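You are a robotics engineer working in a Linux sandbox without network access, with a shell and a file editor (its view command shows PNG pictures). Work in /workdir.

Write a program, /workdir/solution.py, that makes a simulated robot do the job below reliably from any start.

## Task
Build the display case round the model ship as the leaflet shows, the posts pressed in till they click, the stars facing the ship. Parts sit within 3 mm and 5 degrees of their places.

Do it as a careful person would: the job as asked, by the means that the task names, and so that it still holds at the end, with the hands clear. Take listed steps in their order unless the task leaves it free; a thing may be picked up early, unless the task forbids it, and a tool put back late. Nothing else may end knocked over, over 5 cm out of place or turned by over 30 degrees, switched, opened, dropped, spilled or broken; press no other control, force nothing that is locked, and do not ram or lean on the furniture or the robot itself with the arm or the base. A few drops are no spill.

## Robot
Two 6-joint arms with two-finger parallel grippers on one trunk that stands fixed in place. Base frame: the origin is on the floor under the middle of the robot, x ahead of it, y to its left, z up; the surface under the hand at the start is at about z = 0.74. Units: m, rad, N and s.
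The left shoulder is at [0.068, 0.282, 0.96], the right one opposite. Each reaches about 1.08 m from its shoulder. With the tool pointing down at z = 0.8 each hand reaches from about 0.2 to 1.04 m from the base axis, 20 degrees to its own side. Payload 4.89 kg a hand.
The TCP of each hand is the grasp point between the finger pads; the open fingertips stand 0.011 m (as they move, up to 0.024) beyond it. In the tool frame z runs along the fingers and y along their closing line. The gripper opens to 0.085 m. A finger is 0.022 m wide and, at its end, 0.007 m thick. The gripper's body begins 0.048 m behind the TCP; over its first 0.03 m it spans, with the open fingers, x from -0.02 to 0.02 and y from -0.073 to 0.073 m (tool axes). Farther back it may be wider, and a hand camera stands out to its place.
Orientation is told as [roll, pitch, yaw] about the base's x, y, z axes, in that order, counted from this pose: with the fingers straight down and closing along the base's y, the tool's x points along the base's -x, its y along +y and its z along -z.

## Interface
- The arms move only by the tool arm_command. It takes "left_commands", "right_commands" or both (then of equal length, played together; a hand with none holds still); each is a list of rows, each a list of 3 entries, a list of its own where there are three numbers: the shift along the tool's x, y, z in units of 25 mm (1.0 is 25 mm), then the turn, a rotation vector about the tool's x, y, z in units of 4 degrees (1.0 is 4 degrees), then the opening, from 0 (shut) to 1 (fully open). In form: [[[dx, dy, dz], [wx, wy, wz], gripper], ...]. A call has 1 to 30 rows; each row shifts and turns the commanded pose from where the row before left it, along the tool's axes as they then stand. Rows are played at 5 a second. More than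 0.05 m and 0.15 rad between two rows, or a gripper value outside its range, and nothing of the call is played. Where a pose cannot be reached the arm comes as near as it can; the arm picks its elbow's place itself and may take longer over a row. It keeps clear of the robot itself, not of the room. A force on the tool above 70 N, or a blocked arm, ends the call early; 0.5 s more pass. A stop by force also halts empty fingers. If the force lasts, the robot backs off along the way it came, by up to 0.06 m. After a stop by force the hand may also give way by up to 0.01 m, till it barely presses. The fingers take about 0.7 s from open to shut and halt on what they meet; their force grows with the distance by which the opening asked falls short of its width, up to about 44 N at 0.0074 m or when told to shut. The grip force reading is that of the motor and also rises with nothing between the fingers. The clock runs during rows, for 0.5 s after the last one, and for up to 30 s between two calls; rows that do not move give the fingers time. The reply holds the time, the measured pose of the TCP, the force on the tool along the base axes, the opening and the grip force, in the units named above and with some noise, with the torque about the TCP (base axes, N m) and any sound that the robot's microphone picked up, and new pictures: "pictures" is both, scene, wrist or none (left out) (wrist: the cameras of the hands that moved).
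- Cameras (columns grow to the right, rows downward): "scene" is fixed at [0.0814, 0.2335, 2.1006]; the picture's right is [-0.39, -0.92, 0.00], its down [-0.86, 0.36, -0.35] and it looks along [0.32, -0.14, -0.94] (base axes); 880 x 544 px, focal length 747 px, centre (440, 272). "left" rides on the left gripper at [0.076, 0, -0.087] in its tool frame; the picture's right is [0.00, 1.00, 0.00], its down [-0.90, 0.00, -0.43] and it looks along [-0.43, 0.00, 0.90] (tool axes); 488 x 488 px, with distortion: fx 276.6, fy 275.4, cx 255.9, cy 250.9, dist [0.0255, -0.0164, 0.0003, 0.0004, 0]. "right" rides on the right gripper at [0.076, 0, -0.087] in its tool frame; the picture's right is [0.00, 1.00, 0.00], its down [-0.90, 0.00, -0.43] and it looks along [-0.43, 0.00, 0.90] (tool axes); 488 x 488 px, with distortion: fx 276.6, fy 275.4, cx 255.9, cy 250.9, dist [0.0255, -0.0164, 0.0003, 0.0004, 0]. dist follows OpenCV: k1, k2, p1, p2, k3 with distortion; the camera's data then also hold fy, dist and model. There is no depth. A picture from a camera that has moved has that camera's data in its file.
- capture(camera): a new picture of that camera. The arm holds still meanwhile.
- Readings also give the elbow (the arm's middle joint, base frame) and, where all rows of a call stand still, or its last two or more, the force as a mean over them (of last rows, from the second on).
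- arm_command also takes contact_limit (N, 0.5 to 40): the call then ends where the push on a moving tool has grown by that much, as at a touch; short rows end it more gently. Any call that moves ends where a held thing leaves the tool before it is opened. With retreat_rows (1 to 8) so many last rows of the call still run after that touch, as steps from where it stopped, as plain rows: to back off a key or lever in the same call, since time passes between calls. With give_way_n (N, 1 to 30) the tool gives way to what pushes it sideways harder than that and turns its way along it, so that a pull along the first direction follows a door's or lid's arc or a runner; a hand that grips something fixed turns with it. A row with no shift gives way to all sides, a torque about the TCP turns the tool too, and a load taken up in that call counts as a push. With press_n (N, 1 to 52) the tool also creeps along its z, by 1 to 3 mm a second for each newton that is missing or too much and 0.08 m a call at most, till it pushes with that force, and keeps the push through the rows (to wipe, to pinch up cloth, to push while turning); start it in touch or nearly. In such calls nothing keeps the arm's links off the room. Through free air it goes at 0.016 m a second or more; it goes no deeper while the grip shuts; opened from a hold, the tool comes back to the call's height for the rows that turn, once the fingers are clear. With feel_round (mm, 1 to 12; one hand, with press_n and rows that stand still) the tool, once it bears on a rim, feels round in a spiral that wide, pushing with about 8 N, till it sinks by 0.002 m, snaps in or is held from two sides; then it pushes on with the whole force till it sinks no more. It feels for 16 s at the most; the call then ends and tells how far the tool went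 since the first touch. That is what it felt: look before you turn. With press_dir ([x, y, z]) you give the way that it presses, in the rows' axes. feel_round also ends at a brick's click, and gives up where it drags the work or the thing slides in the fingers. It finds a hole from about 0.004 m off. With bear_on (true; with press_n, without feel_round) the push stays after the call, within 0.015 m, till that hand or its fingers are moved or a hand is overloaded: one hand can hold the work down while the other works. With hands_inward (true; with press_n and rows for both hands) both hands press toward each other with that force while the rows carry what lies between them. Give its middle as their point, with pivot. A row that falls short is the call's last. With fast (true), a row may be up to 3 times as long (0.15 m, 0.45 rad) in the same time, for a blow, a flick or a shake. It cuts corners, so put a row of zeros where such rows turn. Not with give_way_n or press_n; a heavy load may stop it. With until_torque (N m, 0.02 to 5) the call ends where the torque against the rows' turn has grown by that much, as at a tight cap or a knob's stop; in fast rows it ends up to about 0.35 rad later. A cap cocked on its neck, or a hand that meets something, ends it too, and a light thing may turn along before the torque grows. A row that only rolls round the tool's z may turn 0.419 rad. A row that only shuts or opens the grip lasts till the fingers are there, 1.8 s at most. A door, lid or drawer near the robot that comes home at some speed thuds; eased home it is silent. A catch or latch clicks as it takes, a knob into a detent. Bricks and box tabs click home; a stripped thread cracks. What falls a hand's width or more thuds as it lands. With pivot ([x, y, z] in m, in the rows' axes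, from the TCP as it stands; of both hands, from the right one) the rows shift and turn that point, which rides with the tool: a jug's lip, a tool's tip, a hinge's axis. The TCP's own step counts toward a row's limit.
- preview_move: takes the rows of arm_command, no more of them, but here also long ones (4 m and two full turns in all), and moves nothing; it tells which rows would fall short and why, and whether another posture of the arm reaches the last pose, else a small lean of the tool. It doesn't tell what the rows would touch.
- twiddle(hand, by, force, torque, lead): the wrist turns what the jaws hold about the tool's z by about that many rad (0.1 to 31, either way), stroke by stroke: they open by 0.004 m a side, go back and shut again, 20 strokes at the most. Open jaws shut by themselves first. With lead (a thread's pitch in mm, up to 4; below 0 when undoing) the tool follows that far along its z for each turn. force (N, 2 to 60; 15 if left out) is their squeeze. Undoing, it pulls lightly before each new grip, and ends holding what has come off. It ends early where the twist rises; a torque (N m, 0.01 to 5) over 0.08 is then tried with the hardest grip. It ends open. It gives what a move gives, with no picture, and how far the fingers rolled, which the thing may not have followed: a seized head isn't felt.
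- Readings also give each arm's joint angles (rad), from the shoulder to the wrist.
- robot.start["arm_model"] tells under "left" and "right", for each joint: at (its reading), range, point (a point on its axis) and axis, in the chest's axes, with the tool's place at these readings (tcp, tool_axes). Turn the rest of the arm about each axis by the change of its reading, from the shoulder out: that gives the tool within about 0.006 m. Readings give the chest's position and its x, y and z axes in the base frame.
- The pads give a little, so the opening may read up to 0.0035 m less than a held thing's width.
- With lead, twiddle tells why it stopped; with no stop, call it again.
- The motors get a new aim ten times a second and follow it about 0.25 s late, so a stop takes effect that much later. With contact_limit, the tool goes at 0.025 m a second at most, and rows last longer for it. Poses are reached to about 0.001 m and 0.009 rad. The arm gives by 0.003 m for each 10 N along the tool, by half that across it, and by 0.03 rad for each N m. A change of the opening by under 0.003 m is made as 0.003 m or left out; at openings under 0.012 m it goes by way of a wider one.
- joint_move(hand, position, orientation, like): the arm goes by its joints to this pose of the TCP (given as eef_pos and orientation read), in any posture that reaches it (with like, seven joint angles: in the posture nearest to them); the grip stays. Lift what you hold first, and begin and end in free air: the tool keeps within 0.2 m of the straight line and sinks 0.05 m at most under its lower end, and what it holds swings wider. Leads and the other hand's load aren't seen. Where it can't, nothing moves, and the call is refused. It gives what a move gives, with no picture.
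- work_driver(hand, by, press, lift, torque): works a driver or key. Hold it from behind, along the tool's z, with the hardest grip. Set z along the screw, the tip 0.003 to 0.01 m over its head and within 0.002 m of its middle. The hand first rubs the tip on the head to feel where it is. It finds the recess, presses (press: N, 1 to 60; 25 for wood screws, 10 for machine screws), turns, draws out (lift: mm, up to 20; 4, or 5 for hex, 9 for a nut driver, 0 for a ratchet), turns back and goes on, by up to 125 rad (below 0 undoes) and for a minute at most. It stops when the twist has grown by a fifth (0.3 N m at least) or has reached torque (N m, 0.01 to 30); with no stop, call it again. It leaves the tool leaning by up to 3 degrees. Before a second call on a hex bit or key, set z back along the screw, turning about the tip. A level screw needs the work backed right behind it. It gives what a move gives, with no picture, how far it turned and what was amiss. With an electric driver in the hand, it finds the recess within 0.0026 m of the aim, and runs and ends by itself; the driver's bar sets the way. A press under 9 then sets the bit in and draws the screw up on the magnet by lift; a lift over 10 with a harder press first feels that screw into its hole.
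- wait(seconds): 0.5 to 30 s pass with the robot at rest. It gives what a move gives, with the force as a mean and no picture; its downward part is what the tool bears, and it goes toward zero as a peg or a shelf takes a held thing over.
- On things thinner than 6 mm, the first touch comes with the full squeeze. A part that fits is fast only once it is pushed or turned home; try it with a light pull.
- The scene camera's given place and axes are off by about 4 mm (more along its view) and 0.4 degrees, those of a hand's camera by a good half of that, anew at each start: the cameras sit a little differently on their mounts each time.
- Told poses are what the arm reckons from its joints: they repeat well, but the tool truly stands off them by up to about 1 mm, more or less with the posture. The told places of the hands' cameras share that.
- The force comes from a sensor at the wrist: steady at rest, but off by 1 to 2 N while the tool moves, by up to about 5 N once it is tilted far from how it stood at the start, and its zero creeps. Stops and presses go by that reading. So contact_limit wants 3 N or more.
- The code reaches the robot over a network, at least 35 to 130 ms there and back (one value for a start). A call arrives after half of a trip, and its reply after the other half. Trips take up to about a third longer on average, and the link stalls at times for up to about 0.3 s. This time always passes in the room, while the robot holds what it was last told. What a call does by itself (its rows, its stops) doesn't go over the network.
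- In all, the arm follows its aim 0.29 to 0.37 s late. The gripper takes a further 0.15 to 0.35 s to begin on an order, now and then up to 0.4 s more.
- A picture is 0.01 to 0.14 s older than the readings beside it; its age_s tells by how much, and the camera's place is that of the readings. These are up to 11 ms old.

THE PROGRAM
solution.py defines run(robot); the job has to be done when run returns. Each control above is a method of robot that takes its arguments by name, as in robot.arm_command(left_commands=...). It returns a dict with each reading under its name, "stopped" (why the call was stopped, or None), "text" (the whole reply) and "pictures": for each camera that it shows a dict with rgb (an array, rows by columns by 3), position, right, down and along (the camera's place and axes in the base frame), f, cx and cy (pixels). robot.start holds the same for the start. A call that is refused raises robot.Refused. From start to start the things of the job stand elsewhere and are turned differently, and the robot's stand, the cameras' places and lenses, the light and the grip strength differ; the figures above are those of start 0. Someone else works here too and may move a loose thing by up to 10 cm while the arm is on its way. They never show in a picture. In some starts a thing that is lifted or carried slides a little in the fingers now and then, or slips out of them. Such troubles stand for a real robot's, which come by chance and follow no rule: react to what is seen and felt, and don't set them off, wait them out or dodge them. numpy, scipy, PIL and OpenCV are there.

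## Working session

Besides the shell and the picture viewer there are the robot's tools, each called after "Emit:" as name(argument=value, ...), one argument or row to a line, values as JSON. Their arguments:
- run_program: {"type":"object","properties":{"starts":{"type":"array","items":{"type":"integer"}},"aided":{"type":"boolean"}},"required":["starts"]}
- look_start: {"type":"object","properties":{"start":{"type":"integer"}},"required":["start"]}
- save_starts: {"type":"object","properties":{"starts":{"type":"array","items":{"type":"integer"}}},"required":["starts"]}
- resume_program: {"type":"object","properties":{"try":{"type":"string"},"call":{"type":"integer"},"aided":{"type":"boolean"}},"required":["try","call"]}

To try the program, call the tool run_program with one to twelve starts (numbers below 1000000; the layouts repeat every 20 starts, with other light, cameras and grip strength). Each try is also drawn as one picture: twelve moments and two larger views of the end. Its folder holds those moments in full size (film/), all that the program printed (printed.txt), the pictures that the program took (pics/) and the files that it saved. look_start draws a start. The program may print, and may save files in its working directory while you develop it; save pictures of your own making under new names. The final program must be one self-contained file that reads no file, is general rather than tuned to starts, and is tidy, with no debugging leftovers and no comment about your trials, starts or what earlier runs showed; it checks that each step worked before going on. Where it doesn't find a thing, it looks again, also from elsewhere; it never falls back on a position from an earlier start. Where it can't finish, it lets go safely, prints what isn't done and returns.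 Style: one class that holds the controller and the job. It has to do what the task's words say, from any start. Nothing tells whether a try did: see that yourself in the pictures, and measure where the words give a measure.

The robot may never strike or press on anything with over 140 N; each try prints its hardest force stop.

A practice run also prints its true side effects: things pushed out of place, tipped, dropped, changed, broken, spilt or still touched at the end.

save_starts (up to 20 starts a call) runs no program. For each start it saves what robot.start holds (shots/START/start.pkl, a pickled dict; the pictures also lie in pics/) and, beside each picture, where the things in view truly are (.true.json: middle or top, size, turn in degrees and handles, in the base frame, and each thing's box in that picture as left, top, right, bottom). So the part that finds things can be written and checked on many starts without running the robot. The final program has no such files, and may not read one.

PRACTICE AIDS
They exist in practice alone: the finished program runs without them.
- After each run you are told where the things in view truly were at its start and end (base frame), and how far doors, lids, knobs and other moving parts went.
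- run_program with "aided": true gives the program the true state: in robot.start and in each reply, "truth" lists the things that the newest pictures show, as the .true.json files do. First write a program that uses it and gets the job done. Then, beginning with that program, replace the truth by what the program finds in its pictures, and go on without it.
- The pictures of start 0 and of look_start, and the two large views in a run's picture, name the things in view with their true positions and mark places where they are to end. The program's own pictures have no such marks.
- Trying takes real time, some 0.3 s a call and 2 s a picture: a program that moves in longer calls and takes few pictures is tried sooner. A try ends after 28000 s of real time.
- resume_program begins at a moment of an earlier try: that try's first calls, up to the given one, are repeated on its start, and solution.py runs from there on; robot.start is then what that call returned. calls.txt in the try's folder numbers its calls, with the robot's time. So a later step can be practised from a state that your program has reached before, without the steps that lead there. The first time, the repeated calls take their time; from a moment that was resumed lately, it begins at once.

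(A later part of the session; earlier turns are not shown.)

Emit:
run_program(
  starts=[1,2,7,9,14,16],
  aided=true,
)

```text
start 1: the program ran to its end; ended at 318 s after 230 calls; force stops 0; side effects: none; picture: runs/008_start1/film.png
truly, at the start (base frame, m): model ship middle [0.663, 0.347, 0.764], turned 82.0 degrees; short clear panel middle [0.703, 0.225, 0.794], turned -90.0 degrees; short clear panel middle [0.753, 0.225, 0.794], turned -90.0 degrees; long clear panel middle [0.803, 0.225, 0.794], turned -90.0 degrees; starry panel middle [0.853, 0.225, 0.794], turned -90.0 degrees; clear cover middle [0.828, -0.25, 0.772], turned -90.0 degrees; corner post middle [0.678, -0.165, 0.808], turned -90.0 degrees; corner post middle [0.678, -0.225, 0.808], turned -90.0 degrees; corner post middle [0.678, -0.285, 0.808], turned -90.0 degrees; corner post middle [0.678, -0.345, 0.808], turned -90.0 degrees; black plinth middle [0.773, 0.0, 0.774], turned -90.0 degrees; project board middle [0.778, 0.0, 0.756], turned -90.0 degrees
truly, at the end (base frame, m): model ship middle [0.773, -0.007, 0.806], turned -90.0 degrees; short clear panel middle [0.773, 0.087, 0.818], turned 0.0 degrees; short clear panel middle [0.773, -0.085, 0.818], turned 0.0 degrees; long clear panel middle [0.717, 0.001, 0.818], turned -90.0 degrees; starry panel middle [0.829, 0.001, 0.818], turned -90.0 degrees; clear cover middle [0.773, 0.001, 0.877], turned -90.0 degrees; corner post middle [0.829, 0.087, 0.817], turned -90.0 degrees; corner post middle [0.717, 0.087, 0.817], turned -90.0 degrees; corner post middle [0.829, -0.085, 0.817], turned -90.0 degrees; corner post middle [0.717, -0.085, 0.817], turned -90.0 degrees
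post [  0.3   0.4  35.8 -90.    0. ]
  grip 0.016 43.5
  press 8 [0.7177 0.0858 0.8539] [-1.0, -0.7, 7.6] [-0.07, -0.04, 0.01]
  press 14 [0.7178 0.0859 0.8537] [-2.1, -1.4, 12.9] [-0.16, 0.05, 0.0]
  heard 87 124.6 snap
  press 20 [0.7175 0.0855 0.853 ] [-1.8, -3.7, 18.4] [-0.1, 0.22, 0.01]
  PLACED corner post [0.717, 0.086, 0.817] -90.0 0 tcp [0.7174 0.0854 0.853 ]
  hold corner post [  0.3   0.8  36.2 -90.    0. ]
  grip 0.016 43.1
  press 8 [ 0.8294 -0.0863  0.8542] [-1.5, 0.0, 7.7] [-0.12, 0.05, 0.01]
  press 14 [ 0.8295 -0.0863  0.8541] [-2.8, -0.7, 13.4] [-0.09, 0.12, 0.0]
  press 20 [ 0.8293 -0.0866  0.854 ] [-2.0, 0.2, 17.9] [-0.04, 0.19, 0.0]
  heard 111 154.2 snap
  press 28 [ 0.8293 -0.0865  0.8532] [-6.2, -1.9, 27.5] [-0.13, 0.27, 0.03]
  **SLIDE 113 156.5 corner post [-0.  -0.2 -2.  -0.1  0. ] z 0.8512 0.038
  PLACED corner post [0.829, -0.086, 0.817] -90.0 0 tcp [ 0.8292 -0.0866  0.8512]
  hold corner post [ -0.1   1.1  36.4 -90.1   0. ]
  grip 0.016 43.5
  press 8 [ 0.7172 -0.0859  0.8545] [-1.4, -0.6, 6.4] [-0.05, 0.04, 0.0]
  heard 133 181.9 snap
  press 14 [ 0.717  -0.0858  0.8534] [-3.5, -1.4, 12.7] [-0.1, 0.1, -0.01]
  PLACED corner post [0.717, -0.085, 0.817] -90.0 0 tcp [ 0.717  -0.0859  0.8534]
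  off [-0.7  1.2  1.5] [-0.3, 0.4, -0.1]
  off [2.6 1.2 0.5] [-0.2, -0.1, -0.3]
  hold starry panel [-0.1 -0.6 40.7 -0.1  0. ]
  grip 0.0027 38.7
  depth 0.000300000000000078 [0.8, 0.0, 1.0]
  PLACED starry panel [0.829, 0.001, 0.818] -90.0 0 tcp [0.8287 0.0009 0.8589]
  hold short clear panel [ 0.  -0.2 40.9  0.   0. ]
  grip 0.0027 38.9
  depth 0.00040000000000006697 [-0.2, 0.4, 0.7]
  PLACED short clear panel [0.773, -0.085, 0.818] 0.0 0 tcp [ 0.7732 -0.0848  0.8589]
  hold short clear panel [-0.3 -0.1 40.9 -0.1  0. ]
  grip 0.0027 38.4
  depth 0.0006000000000000449 [-0.1, -0.6, 0.1]
  PLACED short clear panel [0.773, 0.087, 0.818] 0.0 0 tcp [0.7731 0.0868 0.8591]
  hold long clear panel [ 0.1  0.1 41.1 -0.2  0. ]
  grip 0.0027 38.9
  depth 0.00040000000000006697 [-0.5, 0.5, 0.5]
  PLACED long clear panel [0.717, 0.001, 0.818] -90.0 0 tcp [0.7171 0.0012 0.8589]
  off [-1.3 -1.7 -1. ] [-0.3, 0.0, 0.3]
  off [-0.5 -0.6 -1.9] [-0.4, 0.4, 0.5]
  hold clear cover [ -0.2   0.8  17.2 -90.    0. ]
  grip 0.0221 43.9
  depth 0.0008000000000000229
  press 5 [7.733e-01 3.000e-04 8.943e-01] [0.4, 0.8, 3.3] [-0.16, 0.13, 0.0]
  PLACED clear cover [0.773, 0.001, 0.877] -90.0 0 tcp [7.732e-01 2.000e-04 8.946e-01]
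  off [-1.7  0.  -2.8] [-0.3, 0.8, 0.0]

start 2: the program ran to its end; ended at 323 s after 227 calls; force stops 0; side effects: none; picture: runs/008_start2/film.png
truly, at the start (base frame, m): model ship middle [0.513, 0.022, 0.755], turned 159.0 degrees; short clear panel middle [0.653, 0.225, 0.794], turned -90.0 degrees; short clear panel middle [0.703, 0.225, 0.794], turned -90.0 degrees; long clear panel middle [0.753, 0.225, 0.794], turned -90.0 degrees; starry panel middle [0.803, 0.225, 0.794], turned -90.0 degrees; clear cover middle [0.778, -0.25, 0.772], turned -90.0 degrees; corner post middle [0.628, -0.165, 0.808], turned -90.0 degrees; corner post middle [0.628, -0.225, 0.808], turned -90.0 degrees; corner post middle [0.628, -0.285, 0.808], turned -90.0 degrees; corner post middle [0.628, -0.345, 0.808], turned -90.0 degrees; black plinth middle [0.723, 0.0, 0.774], turned -90.0 degrees; project board middle [0.728, 0.0, 0.756], turned -90.0 degrees
truly, at the end (base frame, m): model ship middle [0.724, -0.01, 0.806], turned -90.0 degrees; short clear panel middle [0.723, 0.084, 0.818], turned 0.0 degrees; short clear panel middle [0.724, -0.088, 0.818], turned 0.0 degrees; long clear panel middle [0.668, -0.002, 0.818], turned -90.0 degrees; starry panel middle [0.78, -0.002, 0.818], turned -90.0 degrees; clear cover middle [0.724, -0.002, 0.877], turned -90.0 degrees; corner post middle [0.78, 0.084, 0.817], turned -90.0 degrees; corner post middle [0.668, 0.084, 0.817], turned -90.0 degrees; corner post middle [0.78, -0.088, 0.817], turned -90.0 degrees; corner post middle [0.668, -0.088, 0.817], turned -90.0 degrees
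7] [-2.4, -2.6, 19.8] [-0.09, 0.25, 0.04]
  **SLIDE 84 124.7 corner post [ 1.2 -0.3 -3.5  0.1  0. ] z 0.8503 0.016
  heard 84 124.7 snap
  press 28 [0.6681 0.0851 0.8503] [-1.4, -2.4, 21.8] [-0.2, 0.14, 0.05]
  PLACED corner post [0.667, 0.085, 0.817] -90.0 0 tcp [0.6676 0.0849 0.8498]
  hold corner post [ -0.1   0.3  37.2 -90.4   0. ]
  grip 0.016 34.1
  off [0.8 0.1 2.3] [0.0, -0.2, -0.3]
  press 8 [ 0.7793 -0.087   0.8551] [-0.6, 0.0, 6.5] [-0.06, 0.19, 0.03]
  press 14 [ 0.7793 -0.0869  0.8549] [-1.6, -0.5, 13.8] [-0.08, 0.34, 0.02]
  heard 105 152.4 snap
  press 20 [ 0.7798 -0.0869  0.8539] [-3.9, -1.0, 19.3] [-0.14, 0.33, 0.0]
  PLACED corner post [0.779, -0.087, 0.817] -90.0 0 tcp [ 0.7797 -0.087   0.8531]
  hold corner post [ -0.5   0.   36.5 -89.9   0. ]
  grip 0.016 33.5
  press 8 [ 0.6677 -0.087   0.8546] [-0.8, -0.8, 6.8] [-0.03, 0.17, 0.03]
  press 14 [ 0.6676 -0.0869  0.8545] [-1.8, -1.5, 12.9] [-0.04, 0.17, 0.03]
  heard 127 180.6 snap
  press 20 [ 0.6676 -0.0871  0.8534] [-3.5, -2.2, 19.5] [-0.06, 0.28, 0.04]
  PLACED corner post [0.668, -0.087, 0.817] -90.0 0 tcp [ 0.6676 -0.0872  0.8534]
  off [-0.2  0.5 -2. ] [-0.4, -0.2, -0.1]
  hold starry panel [-0.5  0.2 40.8 -0.1  0. ]
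  grip 0.0028 29.5
  *moved 148 210.2 corner post [0.78, -0.086, 0.817] -90.0 -> [0.78, -0.088, 0.817] -91.0 0
  *moved 148 210.2 corner post [0.779, 0.086, 0.817] -90.0 -> [0.78, 0.084, 0.817] -90.0 0
  depth 0.000500000000000056 [-0.6, 0.0, -0.6]
  PLACED starry panel [0.78, -0.002, 0.818] -90.0 0 tcp [ 0.7805 -0.0012  0.8591]
  hold short clear panel [ 0.3  0.4 41.3 -0.1  0. ]
  grip 0.0028 29.3
  depth 0.0008000000000000229 [-0.8, 0.1, 1.0]
  PLACED short clear panel [0.724, -0.088, 0.818] 0.0 0 tcp [ 0.7243 -0.0877  0.8593]
  hold short clear panel [ 0.8 -0.4 40.2 -0.2  0. ]
  grip 0.0028 28.6
  *moved 183 262.7 corner post [0.78, -0.088, 0.817] -91.0 -> [0.78, -0.088, 0.817] -90.0 0
  depth -0.00039999999999995595 [-0.4, 0.3, 1.0]
  PLACED short clear panel [0.723, 0.084, 0.818] 0.0 0 tcp [0.7239 0.0842 0.858 ]
  hold long clear panel [ 0.3 -0.5 41.  -0.1  0. ]
  grip 0.0028 28.4
  depth 0.00040000000000006697 [-0.3, -0.6, 0.2]
  PLACED long clear panel [0.668, -0.002, 0.818] -90.0 0 tcp [ 0.6682 -0.0017  0.8589]
  hold clear cover [  0.3  -0.   17.  -89.9   0. ]
  grip 0.022 33.6
  depth 0.000500000000000056
  press 5 [ 0.7243 -0.0021  0.894 ] [0.0, -0.4, 3.9] [0.02, 0.02, -0.02]
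  PLACED clear cover [0.724, -0.002, 0.877] -90.0 0 tcp [ 0.7243 -0.0021  0.8943]

start 7: the program ran to its end; ended at 305 s after 214 calls; force stops 0; side effects: none; picture: runs/008_start7/film.png
truly, at the start (base frame, m): model ship middle [0.622, 0.092, 0.764], turned -134.0 degrees; short clear panel middle [0.703, 0.225, 0.794], turned -90.0 degrees; short clear panel middle [0.753, 0.225, 0.794], turned -90.0 degrees; long clear panel middle [0.803, 0.225, 0.794], turned -90.0 degrees; starry panel middle [0.853, 0.225, 0.794], turned -90.0 degrees; clear cover middle [0.828, -0.25, 0.772], turned -90.0 degrees; corner post middle [0.678, -0.165, 0.808], turned -90.0 degrees; corner post middle [0.678, -0.225, 0.808], turned -90.0 degrees; corner post middle [0.678, -0.285, 0.808], turned -90.0 degrees; corner post middle [0.678, -0.345, 0.808], turned -90.0 degrees; black plinth middle [0.773, 0.0, 0.774], turned -90.0 degrees; project board middle [0.778, 0.0, 0.756], turned -90.0 degrees
truly, at the end (base frame, m): model ship middle [0.62, 0.093, 0.764], turned -132.0 degrees; short clear panel middle [0.773, 0.086, 0.818], turned 0.0 degrees; short clear panel middle [0.773, -0.086, 0.818], turned 0.0 degrees; long clear panel middle [0.717, 0.0, 0.818], turned -90.0 degrees; starry panel middle [0.829, -0.001, 0.818], turned -90.0 degrees; clear cover middle [0.773, 0.0, 0.877], turned -90.0 degrees; corner post middle [0.829, 0.086, 0.817], turned -90.0 degrees; corner post middle [0.717, 0.086, 0.817], turned -90.0 degrees; corner post middle [0.829, -0.086, 0.817], turned -90.0 degrees; corner post middle [0.71, -0.129, 0.772], turned -90.0 degrees
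.09, 0.01]
  press 14 [ 0.8295 -0.0864  0.854 ] [-2.4, -0.9, 14.7] [-0.08, 0.23, 0.02]
  press 20 [ 0.8299 -0.0862  0.8539] [-2.6, -1.2, 19.9] [-0.1, 0.27, 0.03]
  press 28 [ 0.8301 -0.0861  0.8536] [-1.6, -1.2, 26.4] [-0.1, 0.18, 0.02]
  **SLIDE 103 143.0 corner post [  1.6   0.6 -14.4   0.    0. ] z 0.8396 0.016
  heard 103 143.0 snap
  press 36 [ 0.8306 -0.0862  0.8396] [-0.9, -0.7, 20.3] [-0.11, 0.12, 0.03]
  PLACED corner post [0.829, -0.086, 0.817] -90.0 0 tcp [ 0.8304 -0.0862  0.8396]
  hold corner post [ -0.5  -0.2  36.3 -89.9   0. ]
  grip 0.016 34.1
  **SLIDE 116 160.9 corner post [  3.8  -0.7 156.5 164.9  91. ] z 0.9747 0.0
  heard 116 160.9 thud
  **STOP 116 160.9 stopped in row 7 (right hand): the held thing left the tool; the commanded pose is now the measured one [ 0.7164 -0.0857  0.9747] 0.0
  *moved 117 162.5 corner post [0.711, -0.088, 0.782] 75.0 -> [0.71, -0.121, 0.774] -90.0 68
  LOST {'name': 'corner post', 'centre': [0.71, -0.121, 0.774], 'size': [0.016, 0.016, 0.113], 'yaw': -90.0, 'tilt': 68, 'foot_top_z': [0.746, 0.802]}
  off [-1.3 -1.7 -2.7] [0.6, -0.9, 0.0]
  hold starry panel [ 0.4  0.2 41.6  0.1  0. ]
  grip 0.0028 29.2
  off [0.7 0.6 1.9] [0.0, -1.2, 0.9]
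  depth 0.0012000000000000899 [-0.5, 0.1, 1.3]
  PLACED starry panel [0.829, -0.001, 0.818] -90.0 0 tcp [ 8.295e-01 -2.000e-04  8.597e-01]
  hold short clear panel [-0.2 -0.1 40.5  0.3  0. ]
  grip 0.0028 28.8
  off [-1.8 -0.2  0.9] [0.7, -0.8, -0.1]
  depth 0.000300000000000078 [-0.3, -0.5, 1.2]
  PLACED short clear panel [0.773, -0.086, 0.818] 0.0 0 tcp [ 0.7733 -0.0859  0.8588]
  hold short clear panel [ 0.4 -0.3 41.1 -0.3  0. ]
  grip 0.0028 28.8
  depth 0.000500000000000056 [0.1, -1.1, 1.3]
  PLACED short clear panel [0.773, 0.086, 0.818] 0.0 0 tcp [0.7733 0.0861 0.859 ]
  hold long clear panel [ 0.3  0.4 40.8  0.2  0. ]
  grip 0.0028 28.3
  **SLIDE 183 256.8 long clear panel [ 0.2 -0.4  2.5  0.   0. ] z 0.9683 0.0028
  *moved 187 264.4 corner post [0.71, -0.121, 0.774] -90.0 -> [0.71, -0.129, 0.772] -90.0 71
  depth 0.0027000000000000357 [-0.7, -0.6, 0.7]
  press 6 [0.7174 0.     0.8611] [-1.9, 0.0, 6.6] [0.06, -0.06, 0.03]
  PLACED long clear panel [0.717, 0.0, 0.818] -90.0 0 tcp [ 7.172e-01 -1.000e-04  8.617e-01]
  hold clear cover [ -0.3   0.1  16.6 -90.    0. ]
  grip 0.0221 33.7
  depth 0.000500000000000056
  press 5 [0.7731 0.     0.894 ] [-0.2, 0.1, 3.3] [-0.05, 0.03, 0.01]
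  PLACED clear cover [0.773, 0.0, 0.877] -90.0 0 tcp [ 7.730e-01 -1.000e-04  8.943e-01]

start 9: the program ran to its end; ended at 339 s after 237 calls; force stops 0; side effects: none; picture: runs/008_start9/film.png
truly, at the start (base frame, m): model ship middle [0.698, 0.379, 0.764], turned -13.0 degrees; short clear panel middle [0.703, 0.225, 0.794], turned -90.0 degrees; short clear panel middle [0.753, 0.225, 0.794], turned -90.0 degrees; long clear panel middle [0.803, 0.225, 0.794], turned -90.0 degrees; starry panel middle [0.853, 0.225, 0.794], turned -90.0 degrees; clear cover middle [0.828, -0.25, 0.772], turned -90.0 degrees; corner post middle [0.678, -0.165, 0.808], turned -90.0 degrees; corner post middle [0.678, -0.225, 0.808], turned -90.0 degrees; corner post middle [0.678, -0.285, 0.808], turned -90.0 degrees; corner post middle [0.678, -0.345, 0.808], turned -90.0 degrees; black plinth middle [0.773, 0.0, 0.774], turned -90.0 degrees; project board middle [0.778, 0.0, 0.756], turned -90.0 degrees
truly, at the end (base frame, m): model ship middle [0.773, -0.009, 0.806], turned -90.0 degrees; short clear panel middle [0.774, 0.085, 0.818], turned 0.0 degrees; short clear panel middle [0.773, -0.087, 0.818], turned 0.0 degrees; long clear panel middle [0.717, -0.002, 0.818], turned -90.0 degrees; starry panel middle [0.829, -0.001, 0.818], turned -90.0 degrees; clear cover middle [0.773, -0.001, 0.877], turned -90.0 degrees; corner post middle [0.829, 0.085, 0.817], turned -90.0 degrees; corner post middle [0.717, 0.085, 0.817], turned -90.0 degrees; corner post middle [0.829, -0.087, 0.817], turned -90.0 degrees; corner post middle [0.717, -0.087, 0.817], turned -90.0 degrees
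6.2] [0.03, -0.01, 0.03]
  press 14 [ 0.8297 -0.0868  0.8544] [-2.5, -1.3, 13.4] [0.02, 0.15, 0.03]
  press 20 [ 0.8295 -0.0869  0.8543] [-3.2, -0.8, 19.7] [0.05, 0.08, 0.03]
  heard 113 161.2 snap
  press 28 [ 0.8298 -0.0867  0.8533] [-6.6, -2.9, 27.7] [-0.01, 0.18, 0.04]
  **SLIDE 115 163.7 corner post [ 0.4 -0.2 -1.9  0.5  0. ] z 0.8524 0.0381
  PLACED corner post [0.829, -0.087, 0.817] -90.0 0 tcp [ 0.8295 -0.0867  0.8524]
  hold corner post [  0.7   0.1  36.5 -90.2   0. ]
  grip 0.016 43.6
  press 8 [ 0.7181 -0.0868  0.8547] [-1.2, -0.4, 8.3] [-0.05, 0.04, 0.01]
  heard 135 189.1 snap
  press 14 [ 0.7178 -0.0869  0.8534] [-3.1, -1.8, 12.9] [0.0, 0.14, 0.01]
  PLACED corner post [0.717, -0.087, 0.817] -90.0 0 tcp [ 0.7177 -0.0869  0.8534]
  hold starry panel [ 0.1  0.4 39.5 -0.1  0. ]
  grip 0.0029 38.8
  off [ 0.2 -1.  -1.9] [1.0, 0.5, -0.5]
  depth -0.0006999999999999229 [0.4, 0.0, 0.5]
  *moved 154 217.9 corner post [0.829, -0.087, 0.817] -90.0 -> [0.829, -0.087, 0.817] -91.0 0
  PLACED starry panel [0.829, -0.001, 0.818] -90.0 0 tcp [ 0.8292 -0.0011  0.8578]
  hold short clear panel [-0.   0.2 40.8 -0.2  0. ]
  grip 0.0029 38.1
  off [-1.7  0.  -1.3] [0.4, 0.9, -0.5]
  **SLIDE 165 232.7 short clear panel [-0.3 -0.5  6.9  0.3  0. ] z 0.9697 0.0029
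  *moved 168 234.7 corner post [0.829, -0.087, 0.817] -91.0 -> [0.829, -0.087, 0.817] -90.0 0
  *moved 170 241.1 corner post [0.829, -0.087, 0.817] -90.0 -> [0.829, -0.087, 0.817] -91.0 0
  depth 0.007500000000000062 [0.8, -0.2, 1.5]
  press 6 [ 0.7728 -0.0871  0.866 ] [0.5, 0.0, 6.2] [0.05, 0.34, 0.0]
  PLACED short clear panel [0.773, -0.087, 0.818] 0.0 0 tcp [ 0.7727 -0.0871  0.866 ]
  hold short clear panel [ 0.2  0.2 40.9 -0.1  0. ]
  grip 0.0029 38.1
  depth 0.000300000000000078 [0.5, -0.1, 0.3]
  PLACED short clear panel [0.774, 0.085, 0.818] 0.0 0 tcp [0.7735 0.0852 0.8588]
  hold long clear panel [-0.2  0.3 40.4 -0.3  0. ]
  grip 0.0029 38.4
  *moved 211 304.5 corner post [0.829, -0.087, 0.817] -91.0 -> [0.829, -0.087, 0.817] -90.0 0
  depth 1.1102230246251565e-16 [0.3, -0.1, 0.6]
  PLACED long clear panel [0.717, -0.002, 0.818] -90.0 0 tcp [ 0.7172 -0.001   0.8585]
  off [-1.2 -1.5  0.6] [1.2, -0.2, 0.0]
  hold clear cover [ -0.3   0.2  17.9 -90.1   0. ]
  grip 0.0221 44.3
  off [-1.5  1.8  1. ] [-0.3, 0.4, -1.5]
  depth 0.0013000000000000789
  press 5 [ 0.7728 -0.0015  0.8948] [-0.8, 0.4, 3.5] [-0.13, -0.05, 0.01]
  PLACED clear cover [0.773, -0.001, 0.877] -90.0 0 tcp [ 0.7728 -0.0015  0.8951]

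start 14: the program ran to its end; ended at 320 s after 229 calls; force stops 0; side effects: none; picture: runs/008_start14/film.png
truly, at the start (base frame, m): model ship middle [0.444, 0.24, 0.761], turned 119.0 degrees; short clear panel middle [0.553, 0.225, 0.794], turned -90.0 degrees; short clear panel middle [0.603, 0.225, 0.794], turned -90.0 degrees; long clear panel middle [0.653, 0.225, 0.794], turned -90.0 degrees; starry panel middle [0.703, 0.225, 0.794], turned -90.0 degrees; clear cover middle [0.678, -0.25, 0.772], turned -90.0 degrees; corner post middle [0.528, -0.165, 0.808], turned -90.0 degrees; corner post middle [0.528, -0.225, 0.808], turned -90.0 degrees; corner post middle [0.528, -0.285, 0.808], turned -90.0 degrees; corner post middle [0.528, -0.345, 0.808], turned -90.0 degrees; black plinth middle [0.623, 0.0, 0.774], turned -90.0 degrees; project board middle [0.628, 0.0, 0.756], turned -90.0 degrees; leaflet middle [0.883, 0.0, 0.873], turned -90.0 degrees
truly, at the end (base frame, m): model ship middle [0.623, -0.01, 0.806], turned -90.0 degrees; short clear panel middle [0.623, 0.085, 0.818], turned 0.0 degrees; short clear panel middle [0.622, -0.087, 0.818], turned 0.0 degrees; long clear panel middle [0.567, -0.001, 0.818], turned -90.0 degrees; starry panel middle [0.679, -0.002, 0.818], turned -90.0 degrees; clear cover middle [0.623, -0.001, 0.877], turned -90.0 degrees; corner post middle [0.679, 0.085, 0.817], turned -90.0 degrees; corner post middle [0.567, 0.085, 0.817], turned -90.0 degrees; corner post middle [0.679, -0.087, 0.817], turned -90.0 degrees; corner post middle [0.567, -0.087, 0.817], turned -90.0 degrees
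.2, -0.9]
  off [-0.9 -1.2 -1.7] [0.0, 0.0, 0.2]
  hold corner post [  0.1  -0.7  36.2 -89.9   0. ]
  grip 0.0159 40.5
  off [ 1.8 -0.5 -0.8] [-0.3, 0.8, -0.5]
  press 8 [0.5668 0.0866 0.8542] [-0.8, -0.4, 6.7] [-0.05, 0.0, -0.02]
  press 14 [0.5674 0.0868 0.854 ] [-1.3, -0.9, 14.4] [-0.2, 0.2, 0.0]
  heard 89 127.0 snap
  press 20 [0.5668 0.0862 0.8532] [-2.5, -0.4, 19.3] [-0.14, 0.19, -0.01]
  PLACED corner post [0.567, 0.086, 0.817] -90.0 0 tcp [0.5658 0.0864 0.8531]
  off [-0.7  0.9  2.9] [0.9, 0.9, 0.4]
  hold corner post [ -0.1  -0.1  36.7 -90.    0. ]
  grip 0.0159 40.8
  press 8 [ 0.6795 -0.0858  0.8536] [-1.2, 0.3, 7.5] [-0.1, 0.06, -0.01]
  press 14 [ 0.6796 -0.0858  0.8535] [-1.9, 0.1, 13.8] [-0.14, 0.21, 0.0]
  heard 108 153.2 snap
  press 20 [ 0.6791 -0.0857  0.8526] [-4.8, -1.5, 17.3] [0.01, 0.16, -0.01]
  PLACED corner post [0.679, -0.087, 0.817] -90.0 0 tcp [ 0.6791 -0.0866  0.853 ]
  off [-0.1 -1.   2. ] [-0.6, 0.4, 0.4]
  hold corner post [ -0.2   0.2  35.8 -89.9   0. ]
  grip 0.0159 40.6
  press 8 [ 0.5676 -0.0865  0.8538] [-1.0, 0.3, 7.4] [-0.03, 0.14, -0.03]
  press 14 [ 0.5677 -0.0865  0.8536] [-2.2, 0.1, 14.4] [-0.08, 0.23, -0.03]
  heard 131 181.9 snap
  press 20 [ 0.5673 -0.0866  0.8527] [-4.3, -1.6, 18.7] [-0.02, 0.19, -0.03]
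  PLACED corner post [0.567, -0.087, 0.817] -90.0 0 tcp [ 0.5673 -0.0867  0.8527]
  off [ 0.2 -0.4  2.1] [0.7, 1.2, 0.1]
  hold starry panel [-0.6  0.1 40.5 -0.1  0. ]
  grip 0.003 36.4
  depth -9.999999999987796e-05 [-0.2, 0.2, 1.0]
  PLACED starry panel [0.679, -0.002, 0.818] -90.0 0 tcp [ 0.679  -0.0009  0.8584]
  hold short clear panel [ 0.4  0.6 40.9  0.   0. ]
  grip 0.003 36.0
  depth 0.000200000000000089 [-0.1, 0.0, 2.1]
  PLACED short clear panel [0.622, -0.087, 0.818] 0.0 0 tcp [ 0.623  -0.0872  0.8587]
  hold short clear panel [-0.1  0.3 40.6 -0.1  0. ]
  grip 0.003 35.9
  depth 0.000200000000000089 [-0.3, -0.1, 1.6]
  PLACED short clear panel [0.623, 0.084, 0.818] 0.0 0 tcp [0.6232 0.0849 0.8587]
  hold long clear panel [ 0.5 -0.1 40.2 -0.5  0. ]
  grip 0.003 35.5
  depth -0.00029999999999996696 [-0.1, 1.3, 1.7]
  PLACED long clear panel [0.567, -0.001, 0.818] -90.0 0 tcp [ 0.5668 -0.001   0.8582]
  hold clear cover [  0.3  -0.8  17.  -90.3   0. ]
  grip 0.0218 40.6
  off [-1.6  1.5 -1.3] [0.0, 0.2, -1.1]
  depth 0.0009000000000000119
  press 5 [ 0.6234 -0.0009  0.8943] [-0.7, -1.2, 5.5] [0.07, 0.04, -0.04]
  PLACED clear cover [0.623, -0.001, 0.877] -90.0 0 tcp [ 6.234e-01 -8.000e-04  8.943e-01]

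start 16: the program ran to its end; ended at 315 s after 228 calls; force stops 0; side effects: none; picture: runs/008_start16/film.png
truly, at the start (base frame, m): model ship middle [0.745, 0.395, 0.764], turned -171.0 degrees; short clear panel middle [0.603, 0.225, 0.794], turned -90.0 degrees; short clear panel middle [0.653, 0.225, 0.794], turned -90.0 degrees; long clear panel middle [0.703, 0.225, 0.794], turned -90.0 degrees; starry panel middle [0.753, 0.225, 0.794], turned -90.0 degrees; clear cover middle [0.728, -0.25, 0.772], turned -90.0 degrees; corner post middle [0.578, -0.165, 0.808], turned -90.0 degrees; corner post middle [0.578, -0.225, 0.808], turned -90.0 degrees; corner post middle [0.578, -0.285, 0.808], turned -90.0 degrees; corner post middle [0.578, -0.345, 0.808], turned -90.0 degrees; black plinth middle [0.673, 0.0, 0.774], turned -90.0 degrees; project board middle [0.678, 0.0, 0.756], turned -90.0 degrees; leaflet middle [0.933, 0.0, 0.873], turned -90.0 degrees
truly, at the end (base frame, m): model ship middle [0.673, -0.008, 0.806], turned -90.0 degrees; short clear panel middle [0.673, 0.086, 0.818], turned 0.0 degrees; short clear panel middle [0.674, -0.086, 0.818], turned 0.0 degrees; long clear panel middle [0.617, 0.0, 0.818], turned -90.0 degrees; starry panel middle [0.729, 0.001, 0.818], turned -90.0 degrees; clear cover middle [0.673, 0.0, 0.877], turned -90.0 degrees; corner post middle [0.729, 0.086, 0.817], turned -90.0 degrees; corner post middle [0.617, 0.086, 0.817], turned -90.0 degrees; corner post middle [0.729, -0.086, 0.817], turned -90.0 degrees; corner post middle [0.617, -0.086, 0.817], turned -90.0 degrees
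, 6.0] [0.04, 0.06, 0.03]
  press 14 [0.6167 0.0857 0.8538] [-1.2, -0.2, 13.6] [-0.04, 0.17, 0.02]
  press 20 [0.6168 0.086  0.8537] [-1.6, -1.0, 17.9] [-0.05, 0.27, 0.0]
  heard 88 125.1 snap
  press 28 [0.6167 0.0858 0.8525] [-5.5, -5.2, 28.4] [0.01, 0.35, 0.02]
  PLACED corner post [0.617, 0.085, 0.817] -90.0 0 tcp [0.6167 0.0857 0.8525]
  off [-0.2 -0.7  2.3] [0.6, 0.2, 0.2]
  hold corner post [ -0.3  -0.2  35.1 -90.1   0. ]
  grip 0.0161 43.4
  off [-0.3  0.4 -2.2] [0.0, 0.2, -0.5]
  press 8 [ 0.7294 -0.0862  0.8533] [-0.8, -0.1, 6.8] [0.01, 0.15, 0.05]
  heard 109 152.8 snap
  press 14 [ 0.7289 -0.0863  0.8522] [-2.4, 0.1, 12.2] [0.09, 0.07, 0.06]
  PLACED corner post [0.729, -0.087, 0.817] -90.0 0 tcp [ 0.7289 -0.0864  0.8522]
  off [-1.1  0.9  1.7] [0.2, 0.0, 0.3]
  hold corner post [ -0.2  -0.7  36.1 -89.6   0. ]
  grip 0.0161 44.1
  off [ 1.4  1.1 -1.2] [0.4, -0.3, 0.0]
  press 8 [ 0.6176 -0.0857  0.8542] [-1.5, -0.8, 6.7] [-0.01, 0.11, 0.04]
  press 14 [ 0.6175 -0.0857  0.8539] [-3.0, -1.1, 12.6] [-0.06, 0.19, 0.05]
  heard 130 178.9 snap
  press 20 [ 0.6171 -0.0863  0.8532] [-4.6, -2.7, 19.9] [0.1, 0.15, 0.05]
  PLACED corner post [0.617, -0.087, 0.817] -90.0 0 tcp [ 0.6172 -0.0863  0.8541]
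  off [0.4 0.2 2.3] [0.6, 0.2, 0.1]
  hold starry panel [ 0.3  0.2 41.4  0.2  0. ]
  grip 0.0029 38.4
  off [-0.9 -1.6 -0.8] [0.3, 0.3, -0.1]
  depth 0.001000000000000112 [0.5, -0.4, 0.7]
  PLACED starry panel [0.729, 0.0, 0.818] -90.0 0 tcp [ 7.287e-01 -1.000e-04  8.595e-01]
  hold short clear panel [-0.3 -0.3 41.5 -0.3  0. ]
  grip 0.0029 38.8
  depth 0.0008000000000000229 [0.4, -0.1, 0.7]
  PLACED short clear panel [0.674, -0.086, 0.818] 0.0 0 tcp [ 0.6731 -0.0868  0.8593]
  off [-2.2  0.3 -0.7] [0.3, -0.1, 0.2]
  hold short clear panel [-0.   0.2 40.6 -0.3  0. ]
  grip 0.0029 38.6
  depth -0.00029999999999996696 [0.9, -0.4, 0.8]
  PLACED short clear panel [0.673, 0.086, 0.818] 0.0 0 tcp [0.672  0.0865 0.8584]
  hold long clear panel [ 0.5  0.1 41.  -0.2  0. ]
  grip 0.0029 39.0
  off [-1.8  1.   1. ] [0.2, 0.3, -0.2]
  depth 0.0006000000000000449 [0.1, -0.3, 1.1]
  PLACED long clear panel [0.617, 0.0, 0.818] -90.0 0 tcp [ 6.173e-01 -1.000e-04  8.591e-01]
  hold clear cover [  0.4  -0.6  16.2 -90.1   0. ]
  grip 0.0221 43.5
  off [-0.7  0.2 -1.9] [0.2, 0.2, -1.1]
  depth -0.00029999999999996696
  press 5 [6.733e-01 7.000e-04 8.932e-01] [0.0, -0.4, 5.0] [0.03, 0.11, 0.04]
  PLACED clear cover [0.673, 0.0, 0.877] -90.0 0 tcp [6.732e-01 7.000e-04 8.932e-01]
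```

```bash
cd /workdir; ls runs; for d in $(ls -d runs/* | tail -6); do echo == $d; grep -E '\*|LOST|Error|off' $d/printed.txt | cut -c1-230 | head -14; done
```

```text
002_start2
003_start0
004_start0
005_start0
006_start0
007_start0
008_start1
008_start14
008_start16
008_start2
008_start7
008_start9
== runs/008_start1
  off [-2.   0.8 -0.4] [-0.3, 0.3, 0.1]
  **SLIDE 34 55.4 model ship [-1.000e-01 -2.000e-01 -7.000e-01 -3.597e+02  0.000e+00] z 0.9001 0.016
  **SLIDE 35 58.7 model ship [ -0.    0.    0.8 359.7   0. ] z 0.9009 0.016
  **SLIDE 44 68.8 model ship [ 0.5 -0.5 -2.   0.1  0. ] z 0.8279 0.038
  **SLIDE 113 156.5 corner post [-0.  -0.2 -2.  -0.1  0. ] z 0.8512 0.038
  off [-0.7  1.2  1.5] [-0.3, 0.4, -0.1]
  off [2.6 1.2 0.5] [-0.2, -0.1, -0.3]
  off [-1.3 -1.7 -1. ] [-0.3, 0.0, 0.3]
  off [-0.5 -0.6 -1.9] [-0.4, 0.4, 0.5]
  off [-1.7  0.  -2.8] [-0.3, 0.8, 0.0]
== runs/008_start14
  **SLIDE 38 58.8 model ship [ 0.6 -0.3  0.2  0.1 -2. ] z 0.8411 0.0163
  **SLIDE 45 67.9 model ship [-1.1  0.5  0.9  0.  -3. ] z 0.831 0.0385
  off [0.8 0.7 1.7] [-0.3, 0.2, -0.9]
  off [-0.9 -1.2 -1.7] [0.0, 0.0, 0.2]
  off [ 1.8 -0.5 -0.8] [-0.3, 0.8, -0.5]
  off [-0.7  0.9  2.9] [0.9, 0.9, 0.4]
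  off [-0.1 -1.   2. ] [-0.6, 0.4, 0.4]
  off [ 0.2 -0.4  2.1] [0.7, 1.2, 0.1]
  off [-1.6  1.5 -1.3] [0.0, 0.2, -1.1]
== runs/008_start16
  **SLIDE 34 52.2 model ship [-5.000e-01 -0.000e+00  1.000e-01  3.596e+02  0.000e+00] z 0.8998 0.0161
  **SLIDE 35 54.0 model ship [-4.000e-01 -2.000e-01  2.000e-01 -3.597e+02  0.000e+00] z 0.9 0.0161
  off [ 0.2 -0.7  1.9] [0.3, -0.3, -0.1]
  off [-1.5  1.6  0.5] [0.1, -0.2, 0.0]
  off [-0.2 -0.7  2.3] [0.6, 0.2, 0.2]
  off [-0.3  0.4 -2.2] [0.0, 0.2, -0.5]
  off [-1.1  0.9  1.7] [0.2, 0.0, 0.3]
  off [ 1.4  1.1 -1.2] [0.4, -0.3, 0.0]
  off [0.4 0.2 2.3] [0.6, 0.2, 0.1]
  off [-0.9 -1.6 -0.8] [0.3, 0.3, -0.1]
  off [-2.2  0.3 -0.7] [0.3, -0.1, 0.2]
  off [-1.8  1.   1. ] [0.2, 0.3, -0.2]
  off [-0.7  0.2 -1.9] [0.2, 0.2, -1.1]
== runs/008_start2
  **SLIDE 62 92.0 corner post [ 0.7 -0.1 -3.9  0.   0. ] z 0.8487 0.016
  off [ 0.  -0.9  2.1] [-1.1, -0.3, 0.2]
  off [ 0.1 -1.  -2. ] [-0.1, -0.1, 0.1]
  **SLIDE 84 124.7 corner post [ 1.2 -0.3 -3.5  0.1  0. ] z 0.8503 0.016
  off [0.8 0.1 2.3] [0.0, -0.2, -0.3]
  off [-0.2  0.5 -2. ] [-0.4, -0.2, -0.1]
  *moved 148 210.2 corner post [0.78, -0.086, 0.817] -90.0 -> [0.78, -0.088, 0.817] -91.0 0
  *moved 148 210.2 corner post [0.779, 0.086, 0.817] -90.0 -> [0.78, 0.084, 0.817] -90.0 0
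  *moved 183 262.7 corner post [0.78, -0.088, 0.817] -91.0 -> [0.78, -0.088, 0.817] -90.0 0
== runs/008_start7
  **SLIDE 33 51.7 model ship [   0.6    2.1  112.5 -358.     0. ] z 0.8998 0.0
  **STOP 33 51.7 stopped in row 3 (left hand): the held thing left the tool; the commanded pose is now the measured one [0.6286 0.0987 0.8998] 0.0
  LOST {'name': 'model ship', 'centre': [0.62, 0.093, 0.764], 'size': [0.096, 0.08, 0.03], 'yaw': -132.0, 'tilt': 0, 'foot_top_z': [0.749, 0.78]}
  **SLIDE 55 78.8 corner post [ 0.6 -0.1 -7.9  0.   0. ] z 0.8455 0.016
  **SLIDE 57 81.0 corner post [-0.2  0.1 -2.4 -0.1  0. ] z 0.8431 0.0381
  **SLIDE 81 114.0 corner post [ 0.2  0.4 -1.6  0.   0. ] z 0.851 0.0381
  **SLIDE 103 143.0 corner post [  1.6   0.6 -14.4   0.    0. ] z 0.8396 0.016
  **SLIDE 116 160.9 corner post [  3.8  -0.7 156.5 164.9  91. ] z 0.9747 0.0
  **STOP 116 160.9 stopped in row 7 (right hand): the held thing left the tool; the commanded pose is now the measured one [ 0.7164 -0.0857  0.9747] 0.0
  *moved 117 162.5 corner post [0.711, -0.088, 0.782] 75.0 -> [0.71, -0.121, 0.774] -90.0 68
  LOST {'name': 'corner post', 'centre': [0.71, -0.121, 0.774], 'size': [0.016, 0.016, 0.113], 'yaw': -90.0, 'tilt': 68, 'foot_top_z': [0.746, 0.802]}
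  off [-1.3 -1.7 -2.7] [0.6, -0.9, 0.0]
  off [0.7 0.6 1.9] [0.0, -1.2, 0.9]
  off [-1.8 -0.2  0.9] [0.7, -0.8, -0.1]
== runs/008_start9
  **SLIDE 35 56.7 model ship [-0.4 -0.2  2.8 -0.3  3. ] z 0.9 0.0157
  **SLIDE 42 65.6 model ship [-0.6 -0.3 -1.   0.4 -3. ] z 0.832 0.0381
  **SLIDE 66 96.6 corner post [ 0.2 -0.1 -2.5 -0.1  0. ] z 0.8503 0.0381
  off [0.9 0.6 2.7] [0.3, -0.2, -0.7]
  off [ 0.   0.1 -2.2] [-0.5, 0.3, -0.3]
  off [ 1.  -0.7  2.2] [-0.4, 0.4, -0.5]
  off [-1.8 -0.1 -1.8] [-0.1, 0.0, 0.0]
  **SLIDE 115 163.7 corner post [ 0.4 -0.2 -1.9  0.5  0. ] z 0.8524 0.0381
  off [ 0.2 -1.  -1.9] [1.0, 0.5, -0.5]
  *moved 154 217.9 corner post [0.829, -0.087, 0.817] -90.0 -> [0.829, -0.087, 0.817] -91.0 0
  off [-1.7  0.  -1.3] [0.4, 0.9, -0.5]
  **SLIDE 165 232.7 short clear panel [-0.3 -0.5  6.9  0.3  0. ] z 0.9697 0.0029
  *moved 168 234.7 corner post [0.829, -0.087, 0.817] -91.0 -> [0.829, -0.087, 0.817] -90.0 0
  *moved 170 241.1 corner post [0.829, -0.087, 0.817] -90.0 -> [0.829, -0.087, 0.817] -91.0 0
```

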